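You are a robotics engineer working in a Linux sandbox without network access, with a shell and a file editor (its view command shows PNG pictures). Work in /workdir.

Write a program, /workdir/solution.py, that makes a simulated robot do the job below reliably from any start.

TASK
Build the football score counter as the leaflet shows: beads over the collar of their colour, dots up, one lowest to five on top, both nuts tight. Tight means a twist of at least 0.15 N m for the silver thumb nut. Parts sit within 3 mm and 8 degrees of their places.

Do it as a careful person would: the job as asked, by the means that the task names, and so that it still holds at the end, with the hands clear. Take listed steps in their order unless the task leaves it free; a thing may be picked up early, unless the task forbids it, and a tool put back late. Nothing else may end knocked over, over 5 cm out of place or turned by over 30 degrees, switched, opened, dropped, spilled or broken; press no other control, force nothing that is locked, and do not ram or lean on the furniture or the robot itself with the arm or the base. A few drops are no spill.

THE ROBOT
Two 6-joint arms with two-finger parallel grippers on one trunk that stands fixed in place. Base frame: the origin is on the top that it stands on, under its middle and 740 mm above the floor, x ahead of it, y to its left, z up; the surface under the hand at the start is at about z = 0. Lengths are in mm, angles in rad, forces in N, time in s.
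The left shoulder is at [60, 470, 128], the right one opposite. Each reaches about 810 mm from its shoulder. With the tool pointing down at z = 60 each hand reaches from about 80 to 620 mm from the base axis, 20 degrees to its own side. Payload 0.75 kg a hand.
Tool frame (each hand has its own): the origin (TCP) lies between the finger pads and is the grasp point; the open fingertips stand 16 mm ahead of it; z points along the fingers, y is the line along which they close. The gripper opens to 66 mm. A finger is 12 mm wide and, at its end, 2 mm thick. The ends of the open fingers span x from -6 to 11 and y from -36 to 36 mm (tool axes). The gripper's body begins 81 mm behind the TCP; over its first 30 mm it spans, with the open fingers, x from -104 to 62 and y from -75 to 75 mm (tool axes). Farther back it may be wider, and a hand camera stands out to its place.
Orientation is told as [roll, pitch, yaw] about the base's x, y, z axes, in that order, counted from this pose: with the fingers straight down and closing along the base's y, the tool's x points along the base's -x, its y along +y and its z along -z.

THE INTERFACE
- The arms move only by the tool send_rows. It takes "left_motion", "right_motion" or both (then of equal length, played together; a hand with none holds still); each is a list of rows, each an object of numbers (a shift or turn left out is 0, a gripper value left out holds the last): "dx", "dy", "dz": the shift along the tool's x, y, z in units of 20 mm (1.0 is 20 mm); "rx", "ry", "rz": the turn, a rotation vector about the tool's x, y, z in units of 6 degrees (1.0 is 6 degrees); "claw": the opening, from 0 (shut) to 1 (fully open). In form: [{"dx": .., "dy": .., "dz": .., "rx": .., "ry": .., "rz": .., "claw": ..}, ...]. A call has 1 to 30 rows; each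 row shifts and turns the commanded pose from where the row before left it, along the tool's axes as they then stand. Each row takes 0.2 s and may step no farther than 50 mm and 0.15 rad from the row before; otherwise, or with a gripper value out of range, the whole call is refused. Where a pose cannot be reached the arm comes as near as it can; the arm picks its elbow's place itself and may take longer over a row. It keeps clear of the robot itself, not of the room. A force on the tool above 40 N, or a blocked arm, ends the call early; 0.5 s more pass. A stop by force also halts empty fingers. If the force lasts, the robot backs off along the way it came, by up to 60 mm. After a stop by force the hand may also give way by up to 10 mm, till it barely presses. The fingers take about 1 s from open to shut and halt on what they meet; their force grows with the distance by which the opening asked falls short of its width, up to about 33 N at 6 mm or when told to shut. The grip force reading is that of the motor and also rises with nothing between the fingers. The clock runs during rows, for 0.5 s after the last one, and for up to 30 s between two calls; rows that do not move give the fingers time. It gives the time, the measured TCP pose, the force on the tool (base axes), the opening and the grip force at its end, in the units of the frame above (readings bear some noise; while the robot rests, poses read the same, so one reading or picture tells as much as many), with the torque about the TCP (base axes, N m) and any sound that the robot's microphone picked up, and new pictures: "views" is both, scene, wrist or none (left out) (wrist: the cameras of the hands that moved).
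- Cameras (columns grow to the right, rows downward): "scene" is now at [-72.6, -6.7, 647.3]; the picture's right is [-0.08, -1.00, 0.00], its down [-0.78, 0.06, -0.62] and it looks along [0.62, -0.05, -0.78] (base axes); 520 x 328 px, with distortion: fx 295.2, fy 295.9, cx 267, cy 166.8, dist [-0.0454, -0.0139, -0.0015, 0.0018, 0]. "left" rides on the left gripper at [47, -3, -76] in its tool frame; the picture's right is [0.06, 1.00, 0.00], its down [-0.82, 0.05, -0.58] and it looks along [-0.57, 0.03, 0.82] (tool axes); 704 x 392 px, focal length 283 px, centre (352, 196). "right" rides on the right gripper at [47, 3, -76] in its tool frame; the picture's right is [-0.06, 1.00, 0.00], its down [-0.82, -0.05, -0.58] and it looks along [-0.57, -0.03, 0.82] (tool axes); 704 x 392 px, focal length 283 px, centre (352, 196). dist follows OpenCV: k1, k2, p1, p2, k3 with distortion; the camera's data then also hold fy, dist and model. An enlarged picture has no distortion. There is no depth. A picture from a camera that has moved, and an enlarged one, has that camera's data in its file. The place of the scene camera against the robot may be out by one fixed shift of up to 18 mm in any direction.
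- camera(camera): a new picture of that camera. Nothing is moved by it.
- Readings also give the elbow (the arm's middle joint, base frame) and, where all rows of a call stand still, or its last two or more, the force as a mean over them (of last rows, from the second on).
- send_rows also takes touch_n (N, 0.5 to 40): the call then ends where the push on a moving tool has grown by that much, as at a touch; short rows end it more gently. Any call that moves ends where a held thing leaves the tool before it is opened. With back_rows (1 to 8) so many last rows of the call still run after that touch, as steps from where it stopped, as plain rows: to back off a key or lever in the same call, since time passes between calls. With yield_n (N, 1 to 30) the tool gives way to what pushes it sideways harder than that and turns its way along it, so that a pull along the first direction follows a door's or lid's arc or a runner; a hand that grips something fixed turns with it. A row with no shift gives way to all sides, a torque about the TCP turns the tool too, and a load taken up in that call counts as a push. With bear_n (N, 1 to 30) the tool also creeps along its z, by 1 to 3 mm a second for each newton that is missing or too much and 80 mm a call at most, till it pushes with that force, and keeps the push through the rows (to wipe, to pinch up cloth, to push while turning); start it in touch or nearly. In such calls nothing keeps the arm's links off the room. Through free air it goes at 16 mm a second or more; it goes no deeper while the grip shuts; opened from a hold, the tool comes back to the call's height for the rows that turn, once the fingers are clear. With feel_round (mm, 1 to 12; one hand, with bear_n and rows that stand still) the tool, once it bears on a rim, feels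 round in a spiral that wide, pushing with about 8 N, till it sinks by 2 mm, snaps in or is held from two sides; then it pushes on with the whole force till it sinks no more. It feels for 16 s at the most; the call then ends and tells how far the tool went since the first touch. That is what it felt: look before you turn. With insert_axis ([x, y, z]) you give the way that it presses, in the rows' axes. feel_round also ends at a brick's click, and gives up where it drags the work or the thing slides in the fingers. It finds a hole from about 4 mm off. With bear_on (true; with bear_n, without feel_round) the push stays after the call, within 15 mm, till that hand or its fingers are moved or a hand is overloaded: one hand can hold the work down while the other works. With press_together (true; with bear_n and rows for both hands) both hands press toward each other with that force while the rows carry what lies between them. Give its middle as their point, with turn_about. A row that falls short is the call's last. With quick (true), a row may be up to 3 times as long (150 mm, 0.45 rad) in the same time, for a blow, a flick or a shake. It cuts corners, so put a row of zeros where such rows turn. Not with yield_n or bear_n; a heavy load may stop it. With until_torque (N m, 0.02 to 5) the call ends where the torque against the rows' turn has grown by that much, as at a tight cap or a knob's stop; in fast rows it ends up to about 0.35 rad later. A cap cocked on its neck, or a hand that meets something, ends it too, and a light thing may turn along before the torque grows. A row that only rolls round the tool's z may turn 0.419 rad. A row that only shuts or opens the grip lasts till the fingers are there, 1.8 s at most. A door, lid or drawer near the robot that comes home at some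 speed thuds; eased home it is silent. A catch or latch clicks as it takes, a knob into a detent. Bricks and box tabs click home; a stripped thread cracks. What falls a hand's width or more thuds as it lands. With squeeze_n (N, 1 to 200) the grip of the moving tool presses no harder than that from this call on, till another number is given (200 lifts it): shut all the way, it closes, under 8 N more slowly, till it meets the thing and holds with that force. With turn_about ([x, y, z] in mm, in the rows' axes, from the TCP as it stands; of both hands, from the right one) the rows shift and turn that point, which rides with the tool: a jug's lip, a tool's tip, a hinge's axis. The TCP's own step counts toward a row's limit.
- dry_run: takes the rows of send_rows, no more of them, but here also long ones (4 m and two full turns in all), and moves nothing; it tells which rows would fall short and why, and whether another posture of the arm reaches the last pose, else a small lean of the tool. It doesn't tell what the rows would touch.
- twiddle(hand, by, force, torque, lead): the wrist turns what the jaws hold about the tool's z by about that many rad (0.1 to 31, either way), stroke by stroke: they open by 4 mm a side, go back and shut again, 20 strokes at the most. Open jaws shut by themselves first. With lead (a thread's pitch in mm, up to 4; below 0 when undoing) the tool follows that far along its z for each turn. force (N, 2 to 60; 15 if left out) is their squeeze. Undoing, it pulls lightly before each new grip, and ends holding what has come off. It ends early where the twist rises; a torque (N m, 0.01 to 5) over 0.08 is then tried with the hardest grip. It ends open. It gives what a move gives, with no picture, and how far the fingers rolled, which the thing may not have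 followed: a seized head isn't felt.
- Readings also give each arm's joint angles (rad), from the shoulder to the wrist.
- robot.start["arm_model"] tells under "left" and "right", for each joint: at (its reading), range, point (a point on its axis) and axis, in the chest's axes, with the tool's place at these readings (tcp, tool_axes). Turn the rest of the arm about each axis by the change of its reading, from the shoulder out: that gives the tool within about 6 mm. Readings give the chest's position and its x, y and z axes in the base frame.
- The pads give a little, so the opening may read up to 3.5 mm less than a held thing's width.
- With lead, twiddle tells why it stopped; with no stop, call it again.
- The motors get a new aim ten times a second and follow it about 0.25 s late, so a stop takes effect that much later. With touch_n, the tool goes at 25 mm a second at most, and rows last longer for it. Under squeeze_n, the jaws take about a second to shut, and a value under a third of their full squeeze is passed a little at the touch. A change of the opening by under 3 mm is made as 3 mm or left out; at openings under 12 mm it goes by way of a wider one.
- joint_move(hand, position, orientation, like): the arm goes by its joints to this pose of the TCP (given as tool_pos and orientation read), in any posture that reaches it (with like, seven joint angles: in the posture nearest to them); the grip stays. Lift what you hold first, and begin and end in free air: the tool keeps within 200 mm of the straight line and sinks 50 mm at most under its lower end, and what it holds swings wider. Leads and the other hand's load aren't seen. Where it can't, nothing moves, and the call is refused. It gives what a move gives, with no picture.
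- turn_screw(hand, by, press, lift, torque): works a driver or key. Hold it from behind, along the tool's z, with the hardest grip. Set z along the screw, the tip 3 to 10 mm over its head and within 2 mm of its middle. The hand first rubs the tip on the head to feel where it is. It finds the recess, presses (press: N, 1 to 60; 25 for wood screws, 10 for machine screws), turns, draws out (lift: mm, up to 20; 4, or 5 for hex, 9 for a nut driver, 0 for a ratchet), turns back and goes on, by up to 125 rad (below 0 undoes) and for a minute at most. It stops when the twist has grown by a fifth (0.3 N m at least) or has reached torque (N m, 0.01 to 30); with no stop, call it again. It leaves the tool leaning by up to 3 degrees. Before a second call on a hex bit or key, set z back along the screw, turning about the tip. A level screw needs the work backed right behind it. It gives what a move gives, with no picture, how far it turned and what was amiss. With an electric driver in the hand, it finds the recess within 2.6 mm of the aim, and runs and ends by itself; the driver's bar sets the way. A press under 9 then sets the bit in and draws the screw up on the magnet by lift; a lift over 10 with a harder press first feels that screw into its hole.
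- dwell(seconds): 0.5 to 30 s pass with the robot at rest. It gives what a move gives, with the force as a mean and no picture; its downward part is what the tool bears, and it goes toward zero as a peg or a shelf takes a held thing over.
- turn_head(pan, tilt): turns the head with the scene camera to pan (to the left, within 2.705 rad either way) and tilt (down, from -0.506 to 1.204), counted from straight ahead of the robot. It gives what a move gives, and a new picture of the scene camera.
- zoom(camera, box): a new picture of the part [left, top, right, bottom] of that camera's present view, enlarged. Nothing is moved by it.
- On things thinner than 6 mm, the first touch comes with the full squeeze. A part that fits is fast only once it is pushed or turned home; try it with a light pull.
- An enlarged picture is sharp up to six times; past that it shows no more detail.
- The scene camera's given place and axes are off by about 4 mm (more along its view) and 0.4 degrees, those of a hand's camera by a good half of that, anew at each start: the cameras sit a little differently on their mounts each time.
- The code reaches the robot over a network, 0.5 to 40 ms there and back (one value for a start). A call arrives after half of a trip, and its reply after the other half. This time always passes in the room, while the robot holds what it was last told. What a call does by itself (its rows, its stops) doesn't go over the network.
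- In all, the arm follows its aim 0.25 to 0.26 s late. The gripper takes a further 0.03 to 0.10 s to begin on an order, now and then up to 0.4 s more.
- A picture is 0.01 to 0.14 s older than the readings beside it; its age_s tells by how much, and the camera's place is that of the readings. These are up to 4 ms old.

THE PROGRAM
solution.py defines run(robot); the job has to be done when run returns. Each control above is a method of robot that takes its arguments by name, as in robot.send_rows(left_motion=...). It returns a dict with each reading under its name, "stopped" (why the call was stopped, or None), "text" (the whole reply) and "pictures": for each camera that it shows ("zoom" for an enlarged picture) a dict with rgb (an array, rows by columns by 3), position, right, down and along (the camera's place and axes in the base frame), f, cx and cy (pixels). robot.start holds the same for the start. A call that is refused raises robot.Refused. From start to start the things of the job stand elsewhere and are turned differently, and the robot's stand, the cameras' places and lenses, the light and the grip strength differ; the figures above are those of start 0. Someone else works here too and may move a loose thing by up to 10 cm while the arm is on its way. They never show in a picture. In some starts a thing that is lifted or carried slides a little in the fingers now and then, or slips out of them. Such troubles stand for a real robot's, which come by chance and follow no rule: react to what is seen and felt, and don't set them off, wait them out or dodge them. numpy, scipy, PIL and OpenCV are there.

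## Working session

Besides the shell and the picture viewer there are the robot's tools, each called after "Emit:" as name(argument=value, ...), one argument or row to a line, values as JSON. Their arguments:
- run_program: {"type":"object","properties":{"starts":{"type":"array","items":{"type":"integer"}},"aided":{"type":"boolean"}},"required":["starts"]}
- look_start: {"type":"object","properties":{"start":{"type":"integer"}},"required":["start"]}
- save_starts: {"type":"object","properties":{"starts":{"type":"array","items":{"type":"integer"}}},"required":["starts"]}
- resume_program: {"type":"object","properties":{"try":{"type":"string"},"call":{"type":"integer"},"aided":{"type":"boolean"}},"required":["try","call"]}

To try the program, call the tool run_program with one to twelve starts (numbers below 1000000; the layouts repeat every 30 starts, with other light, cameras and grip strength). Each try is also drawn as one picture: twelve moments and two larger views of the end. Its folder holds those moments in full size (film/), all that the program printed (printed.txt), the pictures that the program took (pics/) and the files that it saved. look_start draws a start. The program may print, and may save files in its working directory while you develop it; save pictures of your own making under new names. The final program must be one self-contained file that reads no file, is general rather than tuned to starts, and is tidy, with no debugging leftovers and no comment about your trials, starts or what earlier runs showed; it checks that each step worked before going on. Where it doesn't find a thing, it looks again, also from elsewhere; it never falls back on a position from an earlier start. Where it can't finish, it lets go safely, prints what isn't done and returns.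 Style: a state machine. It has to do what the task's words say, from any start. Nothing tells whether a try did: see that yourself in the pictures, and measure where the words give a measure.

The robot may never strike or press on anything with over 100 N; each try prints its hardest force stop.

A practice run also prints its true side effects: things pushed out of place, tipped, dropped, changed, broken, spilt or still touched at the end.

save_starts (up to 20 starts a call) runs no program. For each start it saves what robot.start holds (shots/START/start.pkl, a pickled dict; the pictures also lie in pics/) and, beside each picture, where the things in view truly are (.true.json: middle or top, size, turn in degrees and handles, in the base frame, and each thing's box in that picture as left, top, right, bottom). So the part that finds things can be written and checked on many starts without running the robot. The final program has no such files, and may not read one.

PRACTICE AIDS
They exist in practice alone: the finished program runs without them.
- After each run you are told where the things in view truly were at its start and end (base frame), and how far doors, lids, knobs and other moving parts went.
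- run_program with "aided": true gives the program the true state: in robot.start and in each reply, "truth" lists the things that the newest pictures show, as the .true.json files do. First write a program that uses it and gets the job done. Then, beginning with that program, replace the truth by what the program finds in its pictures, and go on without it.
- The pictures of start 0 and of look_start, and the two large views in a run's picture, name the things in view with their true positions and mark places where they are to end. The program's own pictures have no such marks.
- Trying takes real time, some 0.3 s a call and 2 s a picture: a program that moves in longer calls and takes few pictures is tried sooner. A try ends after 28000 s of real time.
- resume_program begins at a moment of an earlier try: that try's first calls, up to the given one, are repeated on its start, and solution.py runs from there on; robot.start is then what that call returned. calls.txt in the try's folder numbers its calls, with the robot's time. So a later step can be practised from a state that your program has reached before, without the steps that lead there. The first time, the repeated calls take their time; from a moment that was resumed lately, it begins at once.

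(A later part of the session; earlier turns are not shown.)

```bash
cd /workdir && cat src/h_survey.py src/i_plans.py
```

```text
# ---------------------------------------------------------------- surveying the table

CELL, BOARD_TOP = 1.5, 8.0
TABLE = np.dstack(np.meshgrid(np.arange(690, -30, -CELL), np.arange(660, -660, -CELL), [BOARD_TOP], indexing="ij"))
SLAT_HALF, SLAT_PLACES = np.array([20.0, 4.0, 4.0]), [(66, -40, 8), (66, 40, 8)]
LEAFLET_LEAN, LEAFLET_LENGTH = 27 * RAD, 300.0


def disc(radius):
    size = 2 * round(radius / CELL) + 1
    return cv2.getStructuringElement(cv2.MORPH_ELLIPSE, (size, size))


def opened(mask, radius):
    return cv2.morphologyEx(mask.astype(np.uint8), cv2.MORPH_OPEN, disc(radius)) > 0


def share_round(mask, radius):
    """For each cell, the share of a disc round it that the mask fills."""
    kernel = disc(radius).astype(np.float32)
    return cv2.filter2D(mask.astype(np.float32), -1, kernel / kernel.sum())


def depth_in(mask):
    """For each cell, how far (mm) it lies within the mask."""
    return cv2.distanceTransform(mask.astype(np.uint8), cv2.DIST_L2, 5).clip(max=999) * CELL


def at_points(cells, points):
    """The values of the cells under these points of the table."""
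    index = np.rint((TABLE[0, 0, :2] - points[..., :2]) / CELL).astype(int).clip(0, np.array(cells.shape) - 1)
    return cells[index[..., 0], index[..., 1]]


def patches(mask, least):
    """The points of each patch of a mask that covers at least so many square mm, the largest first."""
    _, labels, stats, _ = cv2.connectedComponentsWithStats(mask.astype(np.uint8))
    return [TABLE[labels == k] for k in np.argsort(-stats[:, 4]) if k and stats[k, 4] * CELL ** 2 >= least]


def large(mask, least):
    """The patches of a mask that cover at least so many square mm."""
    _, labels, stats, _ = cv2.connectedComponentsWithStats(mask.astype(np.uint8))
    return mask & (stats[labels, 4] * CELL ** 2 >= least)


def rectangle(points):
    """The frame of the smallest rectangle round level points, with x along its longer side, and its half sides."""
    middle, size, turn = cv2.minAreaRect(points[:, :2].astype(np.float32))
    return standing(*middle, turn * RAD + np.pi / 2 * (size[0] < size[1])), np.sort(size)[::-1] / 2


def peaks(score, least, apart, most):
    """The points of the table at which a score is highest, so many mm from one another."""
    score, found = score.copy(), []
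    while score.max() >= least and len(found) < most:
        row, column = np.unravel_index(score.argmax(), score.shape)
        found.append(TABLE[row, column])
        cv2.circle(score, (int(column), int(row)), round(apart / CELL), 0, -1)
    return found


class Clutter(Block):
    """Whatever lies on the cells of a mask, up to a height."""

    def __init__(self, mask, height):
        super().__init__(pose(None, [300, 0, height / 2]), [400, 700, height / 2])
        self.height, self.aside = height, depth_in(~mask) - depth_in(mask)

    def distance(self, points):
        return outside(np.stack([at_points(self.aside, points), points[:, 2] - self.height]))


class TopView(Picture):
    """The table as if seen from straight above, made of pictures from one place and sorted by colour."""

    def __init__(self, pictures):
        rgb, self.seen = np.zeros(TABLE.shape, np.uint8), np.zeros(TABLE.shape[:2], bool)
        for picture in pictures:
            pixels = picture.project(TABLE)
            shown = picture.shows(pixels, 1)
            rgb[shown] = picture.sample(pixels, picture.rgb)[shown]
            self.seen |= shown
        eye = pictures[0].eye
        cy, cx = (TABLE[0, 0] - eye)[:2] / CELL + 0.5
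        super().__init__({"rgb": rgb, "f": (eye[2] - BOARD_TOP) / CELL, "cx": cx, "cy": cy, "position": eye,
                          "right": -Y_AXIS, "down": -X_AXIS, "along": -UP})
        r, g, b = np.moveaxis(np.log(cv2.GaussianBlur(rgb.astype(np.float32), (0, 0), 0.8) + 8), -1, 0)
        tones = np.dstack([r - g, b - g, g])
        shown = tones[self.seen]
        greenness = -shown[:, 0] - shown[:, 1]
        green = np.median(shown[greenness >= np.percentile(greenness, 85)], 0)
        green = np.median(shown[np.linalg.norm((shown - green)[:, :2], axis=1) < 0.1], 0)
        red, blue, light = np.moveaxis(tones - green, -1, 0)
        self.foreign = self.seen & (blue + 0.25 * red > 0.06)
        self.colours = {"red": self.seen & (red > 0.6), "blue": self.seen & (blue - 0.5 * red > 0.35)}
        self.coloured = self.colours["red"] | self.colours["blue"]
        self.dark = self.foreign & ~self.coloured & (light < -0.33)
        self.wood = self.seen & ~self.foreign & ~self.coloured & (red > 0.17)
        self.cloth = self.seen & ~self.foreign & (red < 0.12)
        self.table = self.hull(TABLE[opened(self.cloth | self.wood, 12)][::7], 6)

    def holds(self, mask, points):
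        """Whether the mask lies where these points of the room are seen."""
        return self.sample(self.project(points), mask.astype(np.uint8))

    def foot_guess(self, stacks):
        """The pose at which the foot's colours match best, or None."""
        solid = self.dark | self.coloured
        likely = (share_round(solid, 40) > 0.5) & (share_round(self.dark, 60) > 0.1)
        for mask in self.colours.values():
            likely &= share_round(mask, 60) > 0.015
        places = TABLE[::2, ::2][likely[::2, ::2]] * [1, 1, 0]
        inner, rim = footprint(20)
        marks = [(solid, 0.9 * inner + UP * FOOT_HEIGHT), (~self.dark, 1.25 * rim)]
        for colour, count in stacks.items():
            pile = [(PILE_BASE + k * BEAD_HEIGHT) * UP + 9 * out for k in range(1, count + 1) for out in around(3)]
            marks.append((self.colours[colour], RODS[colour] + np.array([*(17 * around(12) + UP * COLLAR_TOP), *pile])))
        yaws = np.arange(0, 360, 5) * RAD
        scores = [sum(self.holds(mask, places[:, None] + points @ spin(2, yaw).T).mean(1) for mask, points in marks)
                  for yaw in (yaws if len(places) else ())]
        if not scores or np.max(scores) < 2.6:
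            return None
        turn, place = np.unravel_index(np.argmax(scores), np.shape(scores))
        return standing(*places[place, :2], yaws[turn])

    def boards(self):
        """The boards, and the two slats that one of them carries if they are in sight."""
        frames = [rectangle(points) for points in patches(opened(self.wood, 9), 12000)
                  if abs(points[:, 1].mean()) < 520]
        blocks = [box_between(frame, np.r_[-half, 0], np.r_[half, BOARD_TOP]) for frame, half in frames]
        edges = Edges()
        for place, side in itertools.product(SLAT_PLACES, (-1, 1)):
            middle = place + side * SLAT_HALF[1] * Y_AXIS + 4 * UP
            edges.line(middle - 16 * X_AXIS, middle + 16 * X_AXIS, side * Y_AXIS, 8, ANY, "slat")
        ends = [frame @ pose(spin(2, side * np.pi / 2)) for frame, _ in frames for side in (-1, 1)]
        self.hidden = depth_in(self.wood) < 3
        scores = score_poses(self, edges.done(), ends, 2) if ends else [0]
        if np.max(scores) > 0.25:
            end = ends[np.argmax(scores)]
            blocks += [Block(end @ pose(None, place), SLAT_HALF + [2, 2, 4]) for place in SLAT_PLACES]
        return blocks

    def leaflet(self):
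        """The leaflet, which leans back from the line where it stands, as a list of one block or none."""
        for points in patches(opened(self.foreign & (TABLE[..., 0] > 300) & (np.abs(TABLE[..., 1]) < 480), 20), 8000):
            y = np.unique(points[:, 1])
            x = np.array([points[points[:, 1] == value, 0].min() for value in y])
            lines = [np.polyfit(y[k:k + 100], x[k:k + 100], 1) for k in range(0, len(y) - 100, 10)]
            on = max((np.abs(np.polyval(line, y) - x) < 3 for line in lines), key=np.sum, default=y < y)
            if on.sum() * CELL > 250:
                line, middle = np.polyfit(y[on], x[on], 1), (y[on].min() + y[on].max()) / 2
                frame = standing(np.polyval(line, middle), middle, -np.arctan(line[0])) @ pose(spin(1, LEAFLET_LEAN))
                half = np.ptp(y[on]) / 2 + 15
                return [box_between(frame, (-3, -half, 0), (12, half, LEAFLET_LENGTH))]
        return []

    def guesses(self, kind, free):
        """Poses at which a part of this kind may lie, going by the cells that `free` marks."""
        plain = self.foreign & ~self.coloured & free
        if kind == "bar":
            frames = [rectangle(points) for mask in (self.dark, plain)
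                      for points in patches(opened(mask & free, 9), 1500)]
            return [pose(frame[:3, :3], self.at_height(self.project(frame[:3, 3] + UP * BOARD_TOP), 14))
                    for frame, half in frames if 30 < half[0] < 85 and half[1] < 40]
        if kind == "nut":
            inner, outer = share_round(plain, 12), share_round(self.foreign & ~self.coloured, 24)
            score = (inner - 0.3 * share_round(self.dark & free, 12)) / share_round(free, 12).clip(0.6)
            score -= (4 * outer - inner) / 3
        else:
            score = share_round(self.colours[kind] & free, 15) / share_round(free, 15).clip(0.6)
        return [pose(None, self.at_height(self.project(point), 14))
                for point in peaks(cv2.GaussianBlur(score, (0, 0), 2), 0.4, 27, 9)]


class Head:
    """The scene camera, turned to the table. `shift` is how far it is found to be from its given place."""

    def __init__(self, robot):
        self.robot, self.shift, self.pan, self.shot = robot, np.zeros(3), None, None

    def turn(self, pan):
        if pan != self.pan:
            self.robot.turn_head(pan=pan, tilt=1.0)
        self.pan = pan

    def placed(self, shot):
        picture = Picture(shot)
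        picture.pose = shifted(picture.pose, self.shift)
        return picture

    def zoom(self, box):
        return self.placed(self.robot.zoom(camera="scene", box=[float(v) for v in box])["pictures"]["zoom"])

    def look(self, at, span):
        return self.zoom(zoom_box(self.shot, apply(inv(shot_pose(self.shot)), at - self.shift), span))

    def top_view(self):
        self.shot = self.robot.camera(camera="scene")["pictures"]["scene"]
        whole = self.placed(self.shot)
        corners = [whole.size * (left, top) for top in (0.27, 0.58) for left in (0.06, 0.335, 0.61)]
        return TopView([whole] + [self.zoom(np.r_[corner, corner + whole.size / 3]) for corner in corners])

# ---------------------------------------------------------------- the room

CLUTTER_HEIGHT = 42.0


class Room:
    """What is known of the table: the counter as far as it is built, the part wanted next, and all else."""

    def __init__(self, arms):
        self.arms, self.in_way, self.foot, self.part = arms, arms, None, None
        self.stacks, self.barred, self.nuts = dict.fromkeys(RODS, 0), False, []
        self.boards, self.leaflet, self.bare = [], [], {}
        self.wish = None    # an arm, and a point of the foot that it has to reach
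        self.clutter = [post((300, 0), 300, 0, ROD_TOP)]
        self.mounts = [post((0, 0), 60, 0, 100)] + [post(arm.linkage.shoulder, radius, 0, height) for arm in arms
                                                    for radius, height in ((70, 170), (125, 22))]
        self.body = self.mounts + [post((0, 0), 60, 100, 450)]

    def later(self):
        """The room as a later step finds it, with the idle arm out of the way."""
        room = copy.copy(self)
        room.in_way = []
        return room

    def rod(self, colour, height=0.0):
        return apply(self.foot, RODS[colour] + UP * height)

    def pile(self, colour):
        return PILE_BASE + self.stacks[colour] * BEAD_HEIGHT

    def foot_shape(self, eye, tips=True):
        return foot_shape(eye, self.stacks, self.barred, self.nuts, tips)

    def base(self):
        return box_between(self.foot, np.r_[-FOOT_HALF, 0], np.r_[FOOT_HALF, FOOT_HEIGHT])

    def uprights(self):
        """The counter without its base."""
        blocks = [post(self.rod(colour), radius, FOOT_HEIGHT, top) for colour in RODS for radius, top in
                  ((ROD_RADIUS, ROD_TOP), (COLLAR_RADIUS, COLLAR_TOP), (BEAD_RADIUS, self.pile(colour)))]
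        if self.barred:
            blocks.append(Block(self.foot @ pose(None, UP * (BAR_TOP - BAR_HALF[2])), BAR_HALF))
        return blocks + [post(self.rod(colour), NUT_RADIUS, BAR_TOP, BAR_TOP + NUT_HEIGHT) for colour in self.nuts]

    def counter(self):
        return [] if self.foot is None else [self.base()] + self.uprights()

    def things(self, arm):
        """All that an arm keeps clear of, but for the boards and the wanted part."""
        other = [block for a in self.in_way if a is not arm for block in arm_blocks(a)]
        return self.body + other + self.leaflet + self.clutter + self.counter()

    def blocks(self, arm):
        return self.things(arm) + self.boards + ([self.part.block()] if self.part else [])

    def take_in(self, view):
        """Notes the boards, the leaflet, all that lies about, and how much bare room each cell has round it."""
        self.boards, self.leaflet = view.boards(), view.leaflet() or self.leaflet
        known = view.behind(self.counter() + self.leaflet + ([self.part.block()] if self.part else []), 6)
        self.clutter = [Clutter(opened(view.foreign & ~known, 4.5), CLUTTER_HEIGHT)]
        taken = view.behind(self.counter() + [board for board in self.boards if board.pose[2, 3] >= BOARD_TOP])
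        self.bare = {level: depth_in(~opened(~mask, 3) & ~taken)
                     for mask, level in ((view.cloth, 0.0), (view.wood, BOARD_TOP))}

    def open_to(self, view, kind, heaps):
        """The cells of a view in which a loose part of this kind can be told from what else is there.
        The corners of large things look much like nuts, so these count only with `heaps`."""
        fixed = self.uprights() + self.leaflet + self.mounts + [self.base()] * (kind not in RODS)
        free = view.table & view.seen & ~view.behind(fixed, 3)
        if kind == "nut" and not heaps:
            free &= depth_in(~large(opened((view.foreign | view.coloured) & free, 3), 5000)) > 6
        return free

    def rest(self, part, eye):
        """Slides a part along the line of sight, which tells little of distance, till it rests on something."""
        slides = np.arange(-45, 15, 0.5)[:, None] * unit(part.centre - eye)
        points = (apply(part.pose, part.points()) + slides[:, None]).reshape(-1, 3)
        gaps = [Block(b.pose, b.half - [3, 3, 0]).distance(points) for b in self.boards + [self.base()]]
        touching = np.min(gaps + [points[:, 2]], 0).reshape(len(slides), -1).min(1) <= 0
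        if touching.any():
            part.pose = shifted(part.pose, slides[touching.argmax()])


# ---------------------------------------------------------------- plans for the hands

HOVER, LIFT = 55.0, 45.0
SPARE = 14.0    # by so much the fingers open wider than a part
DEPTH = 9.0    # so far ahead of the TCP a part is held
UPRIGHT_REACH = 514.0    # so far from its shoulder a hand can stand upright over a rod
TRAILER_LENGTH = 92.0    # the foot follows a rod that is drawn along like a trailer of this length
< truncated lines 295-353 >
...or each arm and lean the best way to take a part, the cheapest first."""
    where, found = part.pose, []
    if part.round:
        where = pose(swing(UP, where[:3, 2]) @ spin(2, np.arctan2(where[1, 2], where[0, 2])), part.centre)
    elif part.on_edge:
        where = where @ pose(spin(0, -np.sign(where[2, 1]) * np.pi / 2))
    else:    # a bar that leans far is taken a little askew, and rights itself in the grip
        where = where @ pose(spin(0, where[2, 1].clip(-0.33, 0.33) - where[2, 1]))
    places = np.array(list(itertools.product((0, 2, 4, 6.5), (0,) if part.round else (0, 16, -16, 32, -32))))
    for arm, lean in itertools.product(arms, leans):
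        holds = [plain_hold(part, lean * RAD, rise * np.sign(where[2, 2]), along) for rise, along in places]
        tools = np.concatenate([round_about(where, hold, 24 if part.round else 2) for hold in holds])
        costs = np.repeat(np.abs(places) @ [1.5, 0.5], len(tools) // len(places))
        costs += 6 * np.abs(tools[:, 2, 1]) + 0.1 * abs(lean)
        steep = tools[:, 2, 2] < -np.cos(58 * RAD)
        if steep.any():
            tools, costs = tools[steep], costs[steep] + grasp_costs(room, arm, tools[steep], part.width + SPARE)
            found.append(Grasp(costs.min(), arm, inv(tools[costs.argmin()]) @ part.pose, tools[costs.argmin()]))
    return sorted((grasp for grasp in found if np.isfinite(grasp.cost)), key=lambda grasp: grasp.cost)


def seat(room, part, colour, bottom):
    """The pose of a part that is on its rod, or for the bar on both, with its underside at this height."""
    return room.foot @ pose(None, (RODS[colour] if part.round else 0) + UP * (bottom + part.half[2]))


def final_level(room, part):
    return {"bar": SHOULDER, "nut": BAR_TOP}.get(part.kind) or room.pile(part.kind)


def roll_range(room, arm, tool, opening=44):
    """The first and the last angle of the longest free roll of a hand that stands at this pose."""
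    postures = np.tile(arm.linkage.posture(tool), (27, 1))
    postures[:, 5] = np.linspace(-2.6, 2.6, 27)
    free = clearance(arm, postures, room.body + room.leaflet, opening, 16, laden=False) > 12
    free &= arm.linkage.allows(postures)
    runs = [list(run) for fine, run in itertools.groupby(range(27), free.__getitem__) if fine]
    return postures[max(runs, key=len, default=[0]), 5][[0, -1]]


def fitting_on(room, arm, part, colour, hold, near=None):
    """The best pose of the tool that has a held part just over a rod, and how low its underside can go."""
    tools = round_about(seat(room, part, colour, ROD_TOP), hold, 24 if part.round else 2)
    end = final_level(room, part)
    levels = np.r_[ROD_TOP + 14, np.linspace(ROD_TOP, end, int((ROD_TOP - end) / 6) + 2)]
    postures = arm.linkage.posture(np.stack([moved(tools, UP * (level - ROD_TOP)) for level in levels], 1))
    fine = np.logical_and.accumulate(arm.linkage.allows(postures, 0.02), 1)
    free = np.zeros(fine.shape)
    if fine.any():
        free[fine] = clearance(arm, postures[fine], room.things(arm), part.width + 8, laden=False)
    lowest = levels[(np.logical_and.accumulate(free >= 3.5, 1).sum(1) - 1).clip(0)]
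    costs = strain(arm, postures[:, 1]) + 0.5 * (15 - free[:, :2].min(1)).clip(0)
    costs += 0.15 * (lowest - end) + 2 * (lowest - end - 70).clip(0)
    if near is not None:
        costs += 10 * np.linalg.norm(postures[:, 1] - near, axis=1)
    if part.kind == "nut":
        first, last = roll_range(room, arm, tools[0])
        costs += 4 * np.abs(postures[:, 1, 5] - first - 0.3) + 3 * (first - last) + 16 if last - first > 1.5 else np.inf
        costs += 0.03 * norm(room.rod(colour) - arm.linkage.shoulder)
    costs[lowest > max(end, SHOULDER - 2 * BEAD_HEIGHT) + 1e-6] = np.inf
    return Fitting(costs.min(), colour, tools[costs.argmin()], lowest[costs.argmin()])


def next_rods(room):
    """The rods that the next nut may go on. The foot may turn along with that nut,
    which must not take the other rod out of reach."""
    risks = {colour: overreach(room, room.foot @ pose(None, rod) @ pose(spin(2, -0.35)) @ pose(None, -rod))
             for colour, rod in RODS.items() if colour not in room.nuts}
    return [colour for colour, risk in risks.items() if risk <= max(0, min(risks.values()))]


def best_fitting(room, arm, part, hold):
    """How a part that is held so is best put on, or None. A nut must be in line with the hand."""
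    if part.kind == "nut":
        colours = next_rods(room) * bool(angle(hold[:3, 2], -UP) < 8 * RAD)
    else:
        colours = [part.kind] * bool(part.dots) if part.round else ["red"] * (not part.on_edge)
    return cheapest(fitting_on(room, arm, part, colour, hold) for colour in colours)


def direct_grasp(room, part, options):
    """The best of these grasps from which the part can be put on, or None."""
    best = None
    for grasp in options:
        if best and grasp.cost > best.cost:
            break
        fitting = best_fitting(room, grasp.arm, part, grasp.hold)
        if fitting:
            best = cheapest([best, grasp._replace(cost=grasp.cost + fitting.cost)])
    return best


def able_arms(room, kind):
    """The arms that can put a part of this kind on, if they hold it well."""
    part = Part(kind, None, 1)
    holds = [plain_hold(part, lean * RAD) for lean in (0, 24, -24, 36, -36, 12, -12)]
    return [arm for arm in room.arms if any(best_fitting(room.later(), arm, part, hold) for hold in holds)]


def layings(room, arm, part, hold, able):
    """Poses of the tool at which to let go of a held part on bare spots near the arms `able`, the best first.
    Upright is best; a nut also stands aslant, and round parts lie on their sides.
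    A bar that stood on edge is leant over so far that it lies down flat."""
    turns = np.array([pose(spin(2, yaw * RAD) @ spin(0, roll * RAD) @ spin(1, pitch * RAD) @ TOOL_DOWN)
                      for roll in ((-38, 38) if part.on_edge else (0,))
                      for yaw in range(0, 360, 20) for pitch in range(-56, 57, 8)])
    held = turns @ hold
    tilts = (np.arcsin(np.abs(held[:, 2, 0])) if part.on_edge else np.arccos(held[:, 2, 2].clip(-1, 1))) / RAD
    costs = np.select([tilts < 24, (np.abs(tilts - 48) < 12) & (part.kind == "nut"), np.abs(tilts - 91) < 17],
                      [0.7 * tilts, 45, 70 + np.abs(tilts - 88)], 200 + tilts)
    keep = costs < costs.min() + 60
    turns, held, tilts, costs = turns[keep], held[keep], tilts[keep], costs[keep]
    bodies = part.points() @ np.swapaxes(held[:, :3, :3], 1, 2)
    reach = {a: np.linalg.norm((TABLE - a.linkage.shoulder)[..., :2], axis=2) for a in room.arms}
    awkward = 0.1 * (np.maximum(reach[arm], np.min([reach[a] for a in able], 0)) - 500).clip(0)
    awkward += 0.15 * (np.abs(TABLE[..., :2] - [275, 0]) - [95, 280]).clip(0).sum(-1)
    found = []
    for level, bare in room.bare.items():
        score = (bare > 25) * (20 + 0.4 * bare.clip(max=52) - awkward - 0.02 * np.abs(TABLE[..., 1]))
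        for spot in peaks(score, 1, 55, 8) + peaks((bare > 25) * (20 - awkward), 1, 20, 12 * (arm not in able)):
            spot = spot * [1, 1, 0] + UP * (level + 1.5)
            tools = moved(turns, spot - held[:, :3, 3] - UP * bodies[..., 2:].min(1))
            margins = at_points(bare, spot + bodies).min(1) - 16 * part.on_edge
            total = costs + at_points(awkward, spot) + np.where(margins < 6, np.inf, 0.3 * (36 - margins).clip(0))
            total[margins >= 6] += grasp_costs(room, arm, tools[margins >= 6], part.width + SPARE)
            for _ in range((1 if tilts[total.argmin()] < 24 else 3) if part.round else 6):
                k = total.argmin()
                found.append(Grasp(total[k], arm, hold, tools[k]))
                total[np.linalg.norm(tools[:, :3, 0] - tools[k, :3, 0], axis=1) < 0.6] = np.inf
    return sorted((laying for laying in found if np.isfinite(laying.cost)), key=lambda laying: laying.cost)


def relay_grasp(room, part, options):
    """The best of these grasps for laying the part down anew, or None."""
    able, best = able_arms(room, part.kind) or room.arms, None
    for grasp in sorted((g._replace(cost=g.cost + 50 * (g.arm not in able)) for g in options), key=lambda g: g.cost):
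        if best and grasp.cost > best.cost:
            break
        for laying in layings(room, grasp.arm, part, grasp.hold, able)[:1]:
            best = cheapest([best, grasp._replace(cost=grasp.cost + laying.cost)])
    return best


def best_laying(room, arm, part, hold):
    """Where to lay down a held part so that an arm that is able to put it on can best take it, or None.
    Also tells whether it can be put on straight from there."""
    able, best, onward = able_arms(room, part.kind) or room.arms, None, {}
    for laying in layings(room, arm, part, hold, able)[:30 if part.round and arm in able else 150]:
        if part.on_edge:
            return laying, True
        if best and laying.cost + 20 > best.cost:
            break
        lying = Part(part.kind, laying.tool @ hold, 1)
        if lying.tilt < 24 * RAD:
            flat = swing(lying.pose[:3, 2], UP) @ lying.pose[:3, :3]
            lying.pose = pose(flat, lying.centre)
            lying.pose[2, 3] = apply(laying.tool @ hold, lying.points())[:, 2].min() - 1.5 + lying.half[2]
        options = grasps(room.later(), lying, able, range(-72, 73, 12))
        direct = direct_grasp(room.later(), lying, options)
        far = 0.2 * min(norm(lying.centre - a.linkage.shoulder) for a in able)
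        cost = laying.cost + (direct.cost if direct else 60 + options[0].cost if options else 60 + far)
        best, onward[cost] = cheapest([best, laying._replace(cost=cost)]), bool(direct)
    return best, bool(best) and onward[best.cost]


def beyond_reach(arm, point, foot):
    """By how much a point of a foot, or of each of several, lies beyond where this hand can stand upright."""
    x, y = np.moveaxis(foot[..., :2, 3] + foot[..., :2, :3] @ point - arm.linkage.shoulder[:2], -1, 0)
    swivel = np.abs(np.arctan2(y, x)) - SWIVEL + 0.06
    return np.maximum(np.hypot(x, y) - UPRIGHT_REACH, swivel * np.hypot(x, y))


def overreach(room, foot):
    """By how much a rod lies beyond where a hand can turn its nut, or the wished point beyond the wished hand."""
    beyond = [np.min([beyond_reach(arm, rod, foot) for arm in room.arms], 0) for rod in RODS.values()]
    return np.max(beyond + ([beyond_reach(*room.wish, foot)] if room.wish else []), 0)


def can_finish(room):
    """Whether the bar and the nuts can be put on where the foot stands."""
    nut = Part("nut", None)
    return bool(room.barred or able_arms(room, "bar")) and all(
        cheapest(fitting_on(room.later(), arm, nut, colour, plain_hold(nut)) for arm in room.arms)
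        for colour in RODS if colour not in room.nuts)


def dragged(foot, colour, by):
    """The foot's pose after one of its rods has been drawn along; it swings in behind like a trailer."""
    rod = foot[:3, :3] @ RODS[colour]
    askew = np.arctan2(np.cross(by, rod)[2], by @ rod)
    turn = spin(2, 2 * np.arctan(np.tan(askew / 2) * np.exp(-norm(by[:2]) / TRAILER_LENGTH)) - askew)
    return pose(turn @ foot[:3, :3], foot[:3, 3] + rod + by * [1, 1, 0] - turn @ rod)


def drags(room):
    """Pairs of a rod and a step of it that slide the foot freely to within reach, the slightest first."""
    tried = [(colour, length * way) for colour in RODS for length in range(16, 150, 6) for way in around(36)]
    feet = np.array([dragged(room.foot, *drag) for drag in tried])
    rim, blocks = footprint(12)[1] + 4 * UP, room.body + room.leaflet + room.clutter + room.boards

    def free(foot):
        return np.min([block.distance(apply(foot, rim)) for block in blocks], 0)

    costs = np.array([norm(gap(room.foot, foot) * [1, 1, 0, 0, 0, 95]) for foot in feet])
    beyond = overreach(room, feet)
    costs += np.where(beyond > -4, np.inf, 2 * (beyond + 10).clip(0))
    now, found = free(room.foot), []
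    for k in np.argsort(costs)[:np.isfinite(costs).sum()]:
        colour, by = tried[k]
        if len(found) < 40 and all(np.all(free(dragged(room.foot, colour, share * by)) >= np.minimum(now - 1, 6))
                                   for share in (1, 0.75, 0.5, 0.25)):
            found.append((costs[k] + (16 - free(feet[k]).min()).clip(0), k))
    return [tried[k] for _, k in sorted(found)]


def best_shift(room):
    """How to bring the foot within reach by one of its rods, or None."""
    for colour, by in drags(room)[:16]:
        after, plans = copy.copy(room), []
        after.foot = dragged(room.foot, colour, by)
        for arm in room.arms if can_finish(after) else ():
            heights = np.arange(SHOULDER - 18, room.pile(colour) + 14, -25)
            holds = [pose(spin(1, lean * RAD) @ TOOL_DOWN, 2 * UP) for lean in (0, 20, -20, 40, -40, 60, -60, 85, -85)]
            tools = np.concatenate([round_about(pose(None, room.rod(colour, z)), hold)
                                    for z in heights for hold in holds])
            costs = 0.06 * tools[:, 2, 3] + 4 * tools[:, 2, 2] + grasp_costs(room, arm, tools, 36, 6)
            costs += grasp_costs(after, arm, moved(tools, by), 36, 6)
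            plans.append(Shift(costs.min(), arm, colour, tools[costs.argmin()], by))
        if cheapest(plans):
            return cheapest(plans)
    return None


def sight_postures(room, arm, colours, near):
    """Postures close to `near`, the best first, from which the camera sees the ends of these rods past the hand."""
    start = arm.linkage.tool(near)
    tip = np.mean([room.rod(colour, ROD_TOP) for colour in colours], 0)
    ahead = unit(np.cross(start[:3, 1], -UP) * [1, 1, 0])
    side = np.cross(ahead, UP)
    leant = [pose(rot(lean * RAD * side), tip) @ pose(None, -tip) @ start for lean in (-20, 0, 20)]
    shifts = np.array(list(itertools.product((0, 15, 30, 45, 65), (-45, -25, 0, 25, 45), (12, 30, 55))))
    postures = arm.linkage.posture([moved(tool, shift) for tool in leant for shift in shifts @ [-ahead, side, UP]])
    postures = postures[arm.linkage.allows(postures, 0.02)]
    picture = Picture(arm.robot.start["pictures"][arm.name])
    arm.cover(picture)
    arm.cover(picture, part=True)
    marks = np.array([[room.rod(colour, z) + 6 * out for z in (SHOULDER - 10, SHOULDER, ROD_TOP) for out in around(6)]
                      for colour in colours])
    corners = apply(room.foot, [(x, y, FOOT_HEIGHT) for x in (-55, 0, 55) for y in (-38, 38)])
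    costs = []
    for q, tool in zip(postures, arm.linkage.tool(postures)):
        picture.pose = tool @ arm.mount()
        ends, base = picture.shows(picture.project(marks), 12).mean(1), picture.shows(picture.project(corners)).mean()
        costs.append(6 * norm(q - near) - 10 * ends.max() - 4 * ends.mean() - 1.5 * base)
    postures = postures[np.argsort(costs)[:30]]
    return postures[clearance(arm, postures, room.blocks(arm)) >= 8] if len(postures) else postures
```

```bash
cd /workdir && cat src/d_arm.py; cat tmp/t26.py; cat dev/load.py; cat tmp/show.py
```

```text
# ---------------------------------------------------------------- the arms

JOINTS = [0, 1, 3, 4, 5, 6]
FULL_OPENING = 66.0
SWIVEL = 1.31    # so far the shoulder may turn toward the trunk
# A joint hangs off its aim by SAG for each N m of load, and friction holds it back by TRAIL (rad).
SAG = np.array([0, 4.3, 1.5, 0, 0, 0]) / 1000
TRAIL, TRAIL_GROWTH = np.array([[2.5, 10, 7.5, 2.5, 3.5, 3.3], [0, 1.8, 0, 0, 0, 0]]) / 1000
RUN_UP = np.array([13, 52, 30, 18, 22, 18]) / 1000
# What the readings do not tell: joint offsets, give under load (rad per N m), the camera's mount.
OFFSETS, GIVE, MOUNT = slice(0, 6), slice(6, 12), slice(12, 18)
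FAULTS_MEAN = np.r_[np.zeros(6), np.array([0, 0.15, 0.2, 0.5, 0.5, 0]) * RAD, np.zeros(6)]
FAULTS_SPREAD = np.r_[np.array([1, 1, 1, 2, 2, 2, 1e-3, 0.08, 0.1, 0.25, 0.25, 1e-3]) * RAD,
                      np.full(3, 2.5), np.full(3, 0.25 * RAD)]


class Trouble(Exception):
    """A step did not work out."""


class Blocked(Trouble):
    """A move was not begun, since there is no way for it."""


def spin(axis, angles):
    """Rotations about the x, y or z axis (0, 1 or 2) for an array of angles."""
    i, j = (axis + 1) % 3, (axis + 2) % 3
    m = np.zeros(np.shape(angles) + (3, 3))
    m[..., axis, axis] = 1
    m[..., i, i] = m[..., j, j] = np.cos(angles)
    m[..., j, i] = np.sin(angles)
    m[..., i, j] = -m[..., j, i]
    return m


class Linkage:
    """The kinematics of one arm; all methods take arrays of postures or poses."""

    def __init__(self, model, chest):
        point = np.array(model["point"]) + chest
        side = np.sign(model["axis"][0][2])
        self.shoulder, upper = point[1], point[3] - point[1]
        self.upper, self.fore = norm(upper), norm(point[5] - point[3])
        self.hand = norm(np.array(model["tcp"]) + chest - point[5])
        self.bend = np.arctan2(upper @ heading(side * model["at"][0]), upper[2]) - model["at"][1]
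        self.limits = np.array(model["range"])[JOINTS].T + [[0.12], [-0.12]]
        self.limits[0, 2], self.limits[0, 4] = self.bend + 0.23, 0.25    # clear of the singular postures
        self.limits[:, 0] = -SWIVEL, SWIVEL    # clear of the trunk

    def links(self, q):
        """Poses of the upper arm (at the shoulder), the forearm (at the elbow) and the tool."""
        q = np.moveaxis(np.asarray(q, float), -1, 0)
        frames = np.zeros((3,) + q.shape[1:] + (4, 4))
        frames[..., 3, 3] = 1
        upper, fore, tool = frames
        swivel = spin(2, q[0])
        upper[..., :3, :3] = swivel @ spin(1, q[1] + self.bend)
        fore[..., :3, :3] = swivel @ spin(1, q[1] + q[2]) @ spin(2, q[3])
        tool[..., :3, :3] = fore[..., :3, :3] @ spin(1, q[4]) @ spin(2, q[5])
        upper[..., :3, 3] = self.shoulder
        fore[..., :3, 3] = self.shoulder + self.upper * upper[..., :3, 2]
        tool[..., :3, 3] = fore[..., :3, 3] + self.fore * fore[..., :3, 2] + self.hand * tool[..., :3, 2]
        return upper, fore, tool

    def tool(self, q):
        return self.links(q)[2]

    def posture(self, tools):
        """Joint angles with the elbow up; a pose out of reach comes out with the arm straight."""
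        tools = np.asarray(tools, float)
        x, y, z = np.moveaxis(tools[..., :3, 3] - self.hand * tools[..., :3, 2] - self.shoulder, -1, 0)
        cos = (x * x + y * y + z * z - self.upper ** 2 - self.fore ** 2) / (2 * self.upper * self.fore)
        elbow = np.arccos(np.clip(cos, -1, 1))
        lean = np.arctan2(np.hypot(x, y), z) - np.arctan2(self.fore * np.sin(elbow),
                                                          self.upper + self.fore * np.cos(elbow))
        swivel = np.arctan2(y, x)
        m = np.swapaxes(spin(2, swivel) @ spin(1, lean + elbow), -1, -2) @ tools[..., :3, :3]
        return np.stack([swivel, lean - self.bend, elbow + self.bend, np.arctan2(m[..., 1, 2], m[..., 0, 2]),
                         np.arccos(np.clip(m[..., 2, 2], -1, 1)), np.arctan2(m[..., 2, 1], -m[..., 2, 0])], -1)

    def allows(self, q, spare=0.0):
        return np.all((q >= self.limits[0] + spare) & (q <= self.limits[1] - spare), -1) & (np.abs(q[..., 3]) < 1.7)

    def loads(self, q):
        """Rough torques (N m) of the arm's weight about its joints."""
        upper, fore, tool = self.links(q)
        elbow = fore[..., :3, 3]
        wrist = elbow + self.fore * fore[..., :3, 2]
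        hand = tool[..., :3, 3] - 10 * tool[..., :3, 0] - 120 * tool[..., :3, 2]

        def torque(axis, pivot, *masses):
            return sum((axis * np.cross(at - pivot, -0.00981 * kg * UP)).sum(-1) for kg, at in masses)

        outer = [(0.7, (elbow + wrist) / 2), (0.8, hand)]
        shoulder = torque(upper[..., :3, 1], self.shoulder, (0.8, (self.shoulder + elbow) / 2), *outer)
        return np.stack([0 * shoulder, shoulder, torque(upper[..., :3, 1], elbow, *outer),
                         torque(fore[..., :3, 2], wrist, outer[1]), torque(fore[..., :3, 1], wrist, outer[1]),
                         0 * shoulder], -1)

    def jacobian(self, q, point):
        """Shift of a point of the tool, and turn of the tool, for a change of each joint."""
        here = self.tool(q) @ pose(None, point)
        return np.stack([gap(here, m @ pose(None, point)) for m in self.tool(q + 1e-5 * np.eye(6))], 1) / 1e-5


class Arm:
    """One arm. Postures and poses are true ones, that is, corrected by the faults found so far."""

    def __init__(self, robot, name, readings):
        self.robot, self.name, self.readings = robot, name, readings
        self.linkage = Linkage(robot.start["arm_model"][name], np.round(robot.start["chest position"]))
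        self.faults = FAULTS_MEAN.copy()
        self.aim = self.read_tool()
        self.lens = inv(self.aim) @ shot_pose(robot.start["pictures"][name])
        self.synced = False
        self.pulling = np.zeros(6)    # the way each joint was last drawn
        self.part, self.hold = None, None    # what it holds, and that part's pose in the tool's frame
        self.way_out = None    # the pose to draw back to while the hand is among things
        self.failed = []    # postures at which the present step went wrong

    def read(self, what):
        return self.readings[f"{self.name}_{what}"]

    def read_tool(self):
        return pose(Rotation.from_euler("xyz", self.read("orientation")).as_matrix() @ TOOL_DOWN,
                    self.read("tool_pos"))

    def bending(self, q, faults=None):
        faults = self.faults if faults is None else faults
        return faults[OFFSETS] + faults[GIVE] * self.linkage.loads(q)

    def true_posture(self, read_tool, faults=None):
        q = self.linkage.posture(read_tool)
        return q + self.bending(q, faults)

    def as_read(self, q):
        return q - self.bending(q - self.bending(q))

    def mount(self, faults=None):
        """The camera's pose in the tool's frame."""
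        return nudged(self.lens, (self.faults if faults is None else faults)[MOUNT])

    @property
    def posture(self):
        return self.true_posture(self.read_tool())

    @property
    def tool(self):
        return self.linkage.tool(self.posture)

    @property
    def opening(self):
        return float(self.read("opening"))

    def note(self, reply):
        if reply.get("heard") or (reply["stopped"] and "torque" not in reply["stopped"]): log("REPLY", reply["time_s"], self.name, reply["stopped"], reply.get("heard"))  # DEV
        self.readings.update({key: value for key, value in reply.items() if key != "pictures"})
        return reply

    def play(self, rows, **options):
        return self.note(self.robot.send_rows(**{f"{self.name}_motion": rows}, **options))

    def step_to(self, aim):
        """A short move by the joints. It is more exact than rows, and leaves the aim known."""
        self.aim = self.linkage.tool(aim)
        turn = Rotation.from_matrix(self.aim[:3, :3] @ TOOL_DOWN).as_euler("xyz")
        reply = self.robot.joint_move(hand=self.name, position=self.aim[:3, 3].tolist(), orientation=turn.tolist())
        self.synced = not self.note(reply)["stopped"]

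    def sync(self):
        """Makes the aim known again after a stop, without moving the arm."""
        if not self.synced:
            self.pulling = np.zeros(6)
            self.step_to(self.lead(self.linkage.posture(self.read_tool()), 0))

    def lead(self, q, way):
        """The aim that draws each joint to q (as read) in the given way; a way of 0 just holds it."""
        loads = self.linkage.loads(q)
        return q - SAG * loads + way * (TRAIL + TRAIL_GROWTH * np.abs(loads))

    def rows_for(self, aims):
        tools = np.concatenate([[self.aim], self.linkage.tool(aims)])
        steps = [inv(a) @ b for a, b in zip(tools, tools[1:])]
        return [dict(zip(("dx", "dy", "dz", "rx", "ry", "rz"),
                         np.r_[step[:3, 3] / 20, rotvec(step[:3, :3]) / (6 * RAD)].tolist())) for step in steps]

    def accepts(self, path):
        """Whether the robot would follow these postures; only an arm that is much folded or swivelled needs asking."""
        path = np.asarray(path)
        if path[:, 2].max() < 2.3 and np.abs(path[:, 0]).max() < SWIVEL - 0.05:
            return True
        picks = np.linspace(0, len(path) - 1, min(len(path), 30)).round().astype(int)
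        rows = self.rows_for(self.lead(self.as_read(path[picks]), 0))
        return "short" not in self.robot.dry_run(**{f"{self.name}_motion": rows})["text"]

    def send(self, aims, claw=None, **options):
        """Sends the motors through these aims. Tells why it stopped early, if it did."""
        for first in range(0, len(aims), 30):
            part = aims[first:first + 30]
            rows = self.rows_for(part)
            if claw is not None:
                rows[0]["claw"] = float(np.clip(claw / FULL_OPENING, 0, 1))
            reply = self.play(rows, **options)
            self.aim = self.linkage.tool(part[-1])
            if reply["stopped"] or "short by" in reply["text"]:
                self.synced = False
                return reply["stopped"] or "it fell short"
        return None

    def follow(self, path, **options):
        """Goes through these postures, one a row, leading each joint by as much as it trails."""
        self.sync()
        path = self.as_read(np.asarray(path))
        at, ways = self.linkage.posture(self.read_tool()), []
        for q in path:
            moving = np.abs(q - at) > 0.001
            self.pulling = np.where(moving, np.sign(q - at), self.pulling)
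            at = np.where(moving, q, at)
            ways.append(0.8 * self.pulling)
        return self.send(self.lead(path, np.array(ways)), **options)

    def glide(self, goal, speed=60.0):
        """Moves the tool straight to a pose (mm/s)."""
        path = self.linkage.posture(straight(self.tool, goal, speed))
        stopped = self.follow(path)
        if stopped:
            raise Trouble(f"the {self.name} hand was stopped: {stopped}")

    def trim(self, goal):
        """Makes up for what a glide has fallen short of its goal by."""
        if norm(gap(self.tool, goal)[:3]) > 1.2:
            wanted, aim = self.as_read(self.linkage.posture(goal)), self.linkage.posture(self.aim)
            short = wanted - self.linkage.posture(self.read_tool())
            way = np.sign(short)
            turning = (way != self.pulling) & (np.abs(short) > 0.003)
            aim = np.where(turning, self.lead(wanted, 0.8 * way), aim + short * (way == self.pulling))
            self.pulling = np.where(turning, way, self.pulling)
            self.send(np.array([aim, aim]))

    def roll(self, by, step, **options):
        """Turns the hand about its own axis, `step` rad a row. Tells why it stopped early, if it did."""
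        self.sync()
        count = int(np.clip(np.ceil(abs(by) / step), 1, 30))
        reply = self.play([{"rz": by / count / (6 * RAD)}] * count, **options)
        self.aim = self.aim @ pose(spin(2, by))
        self.synced = not reply["stopped"] and "short by" not in reply["text"]
        return reply["stopped"]

    def settle(self, goal, point=(0, 0, 0), aside=0.5, height=1.0, tries=5):
        """Brings a point of the tool to where the pose `goal` has it. Each try comes from above with
        a run-up of all joints, so that friction acts alike and the last miss can be made up for."""
        tip, wanted = pose(None, point), self.linkage.posture(goal)
        way = np.array([1, 1, 1, -1, -1, 1])
        aim = self.lead(self.as_read(wanted), way)
        for attempt in range(tries + 1):
            miss = gap(self.tool @ tip, goal @ tip)
            done = norm(miss[:2]) < aside and abs(miss[2]) < height and norm(miss[3:]) < 0.9 * RAD
            if done or attempt == tries:
                log('  settle', attempt, done, miss[:3])  # DEV
                return done
            if attempt:
                gain = np.repeat([1.0 if attempt == 1 else 0.7, 0.3], 3)
                aim = aim + np.linalg.solve(self.linkage.jacobian(wanted, point), gain * miss)
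            self.step_to(aim - way * RUN_UP)
            self.step_to(aim)
            self.pulling = way

    def grip(self, opening, squeeze=200):
        """Sets the fingers (mm, N), and waits for them."""
        self.sync()
        rows = [{"claw": float(np.clip(opening / FULL_OPENING, 0, 1))}, {}]
        self.synced = not self.play(rows, squeeze_n=squeeze)["stopped"]

    def let_go(self, opening):
        for _ in range(3):
            self.grip(opening)
            if self.opening > opening - 4:
                self.part = None
                return
        raise Trouble(f"the {self.name} fingers do not open")

    def holds(self, part):
        return abs(self.opening - part.width + 1) < 5

    def look(self, at=None, span=None):
        """A picture of the hand's camera; with `at` and `span`, enlarged round these mm of the room."""
        if at is None:
            shot = self.robot.camera(camera=self.name)["pictures"][self.name]
        else:
            seen = apply(inv(self.tool @ self.mount()), at)
            box = zoom_box(self.robot.start["pictures"][self.name], seen, span)
            shot = self.robot.zoom(camera=self.name, box=box)["pictures"]["zoom"]
        picture = Picture(shot)
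        picture.read_tool = picture.pose @ inv(self.lens)
        picture.tool = self.linkage.tool(self.true_posture(picture.read_tool))
        picture.pose = picture.tool @ self.mount()
        self.cover(picture)
        return picture

    def cover(self, picture, part=False):
        """Marks what the fingers, or else the part between them, hide in a picture of the hand's camera."""
        fingers = [finger_points(self.opening, 80, 2.0) * [1, side, 1] for side in (-1, 1)]
        for body in [apply(self.hold, 1.1 * self.part.points())] if part else fingers:
            picture.hidden |= picture.hull(apply(picture.pose @ inv(self.mount()), body), 0.7)


def zoom_box(shot, seen, span):
    """The part of a camera's view that shows `span` mm from top to bottom round a point of its frame."""
    size = np.array(shot["rgb"].shape[1::-1], float)
    depth = max(seen[2], 1.0)
    box = size * np.clip(shot["f"] * span / depth / size[1], 1 / 6, 1)
    corner = np.clip(shot["f"] * seen[:2] / depth + [shot["cx"], shot["cy"]] - box / 2, 0, size - box)
    return [float(value) for value in np.r_[corner, corner + box]]


def finger_points(opening, pitch, grow=0.0):
    """Points on the finger at the tool's +y side, a wedge that grows toward its root."""
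    points = []
    for share in np.linspace(0, 1, int(78 / pitch) + 2):
        wide, thick = 6 + 22 * share + grow, 2.5 + 20 * share + grow
        points += [(x, opening / 2 + y, 16 + grow - 78 * share)
                   for x in np.linspace(-wide, wide, int(2 * wide / pitch) + 2) for y in (-grow, thick)]
    return np.array(points)


def straight(start, goal, speed):
    """Poses for the rows of a straight move that slows down toward its end."""
    step = gap(start, goal)
    rows = int(np.ceil(max(norm(step[:3]) / speed, norm(step[3:]) / 0.4) * 5 * 1.3)) + 1
    return np.array([nudged(start, share * step) for share in eased(rows)])


def eased(rows):
    """Shares of the way for so many rows, with short steps at both ends."""
    middle = np.arange(rows) + 0.5
    steps = np.minimum(np.minimum(middle / 1.5, (rows - middle) / 2.5), 1)
    return np.cumsum(steps) / steps.sum()

exec(open('/workdir/dev/load.py').read())
def log(*a,**k): pass
run=sys.argv[1]; side=sys.argv[2]; t0,t1=float(sys.argv[3]),float(sys.argv[4]); yaw=float(sys.argv[5])
cam=np.array([47,-3 if side=='left' else 3,-76.]); s=1 if side=='left' else -1
R=Rotation.from_matrix(np.array([[.06*s,1,0],[-.82,.05*s,-.58],[-.57,.03*s,.82]]).T).as_matrix(); lens=pose(R,cam)
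ims=[]
for t,k,f in pics(run,t0,t1):
    p=Picture(shot(f)); tool=p.pose@inv(lens)
    if k!='zoom' or p.eye[2]>400: continue
    for sg in (-1,1): p.hidden|=p.hull(apply(tool,finger_points(42,80,2.0)*[1,sg,1]),0.7)
    nut=Part('nut',None); q=nut.locate(p,tool@plain_hold(nut),6,0.45); fn=fit_shape(p,functools.partial(nut_shape,ribs=True),nut.pose,LEEWAY,[3])
    p.hidden|=p.behind([nut.block()],1); p._grain={}
    best=None
    for dy in range(-30,31,10):
      for dz in (-17,-22):
        g=pose(swing(UP,nut.pose[:3,2])@spin(2,(yaw+dy)*RAD),nut.centre)@pose(None,[-32,0,dz])
        sh=lambda eye: bar_shape(eye)
        fit=fit_shape(p,sh,g,[8,8,3,.03,.03,.3],[40,20,10,5,3])
        if best is None or fit.quality()>best.quality(): best=fit
    print(t,os.path.basename(f),'q %.2f'%q,nut.centre,'tilt %.1f'%(nut.tilt/RAD),'in tool',apply(inv(tool),nut.centre),'| bar q %.2f'%best.quality(),'yaw %.0f'%(yaw_of(best.pose)/RAD),'nut in bar',apply(inv(best.pose),nut.centre))
    ims.append(label(draw(p,best,im=draw(p,fn)),'%.0f'%t))
sheet(ims,4,scale=.55)
import glob,json,pickle,os,sys,cv2,numpy as np
PIXEL_SHIFT=0.5
for _f in sorted(glob.glob('/workdir/src/*.py')): exec(compile(open(_f).read(),_f,'exec'))
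def shot(png):
    d=json.load(open(png[:-4]+'.json')); d={k:(np.array(v) if isinstance(v,list) else v) for k,v in d.items()}
    d['rgb']=cv2.imread(png)[:,:,::-1].copy(); return d
def draw(pic,fit,scale=1,im=None):
    if im is None: im=cv2.resize(pic.rgb[:,:,::-1].copy(),None,fx=scale,fy=scale,interpolation=cv2.INTER_CUBIC)
    px=pic.project(apply(fit.pose,fit.edges.points))
    for p,s in zip(px,fit.support):
        if abs(p).max()>5000: continue
        c=(128,128,128) if not np.isfinite(s) else (0,255,255) if s>.35 else (255,0,255)
        cv2.circle(im,tuple(np.rint(((p+.5)*scale-.5)*16).astype(int)),12,c,-1,cv2.LINE_AA,4)
    return im
def sheet(ims,cols,out='/workdir/tmp/m.png',scale=1):
    h=max(i.shape[0] for i in ims); w=max(i.shape[1] for i in ims); Ts=[]
    for i in ims:
        t=np.zeros((h,w,3),np.uint8); t[:i.shape[0],:i.shape[1]]=i; Ts.append(t)
    while len(Ts)%cols: Ts.append(Ts[0]*0)
    im=np.vstack([np.hstack(Ts[i:i+cols]) for i in range(0,len(Ts),cols)])
    if scale!=1: im=cv2.resize(im,None,fx=scale,fy=scale,interpolation=cv2.INTER_AREA)
    cv2.imwrite(out,im)
def label(im,t,y=14):
    cv2.putText(im,t,(3,y),0,0.45,(0,0,0),3); cv2.putText(im,t,(3,y),0,0.45,(255,255,255),1); return im
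np.set_printoptions(precision=2,suppress=True,linewidth=170)
def pics(run,t0=0,t1=1e9):
    """(time, kind, file) of the pictures that a run took between two times"""
    L=[l.split() for l in open('/workdir/runs/%s/calls.txt'%run)]
    L=[l for l in L if len(l)>3 and l[3] in('turn_head','camera','zoom')]
    F=sorted((f for f in glob.glob('/workdir/runs/%s/pics/*.png'%run) if '/000_' not in f),key=lambda f:int(os.path.basename(f).split('_')[0]))
    return [(float(l[1]),l[3],f) for l,f in zip(L,F) if t0<=float(l[1])<=t1]
def head_shift(run):
    import re
    l=[l for l in open('/workdir/runs/%s/log.txt'%run) if l.startswith('  off')][-1]
    return np.array(re.search(r'shift \[(.*?)\]',l).group(1).split(),float)
def tiles(run,t):
    """TopView of the first survey after time t"""
    P=pics(run,t); k=next(i for i,p in enumerate(P) if p[1]=='camera' and 'scene' in p[2])
    ps=[Picture(shot(p[2])) for p in P[k:k+7]]
    for p in ps: p.pose=shifted(p.pose,head_shift(run))
    return TopView(ps)
import sys
exec(open('/workdir/dev/load.py').read())
run,t0,t1=sys.argv[1],float(sys.argv[2]),float(sys.argv[3]); only=sys.argv[4] if len(sys.argv)>4 else ''
W=int(os.environ.get("W",260)); P=pics(run,t0,t1); ims=[]; k=0
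while k<len(P):
    t,kind,f=P[k]
    if kind=='camera' and 'scene' in f: k+=7; continue
    k+=1
    d=json.load(open(f[:-4]+'.json')); head=d['position'][2]>550 and d['position'][0]<50
    if (only=='hand' and head) or (only=='head' and not head): continue
    im=cv2.imread(f); im=cv2.resize(im,(W,int(W*im.shape[0]/im.shape[1])),interpolation=cv2.INTER_AREA)
    ims.append(label(im,'%.0f %s'%(t,os.path.basename(f)[:-4])))
print(len(ims)); sheet(ims[:42],1560//W)
```

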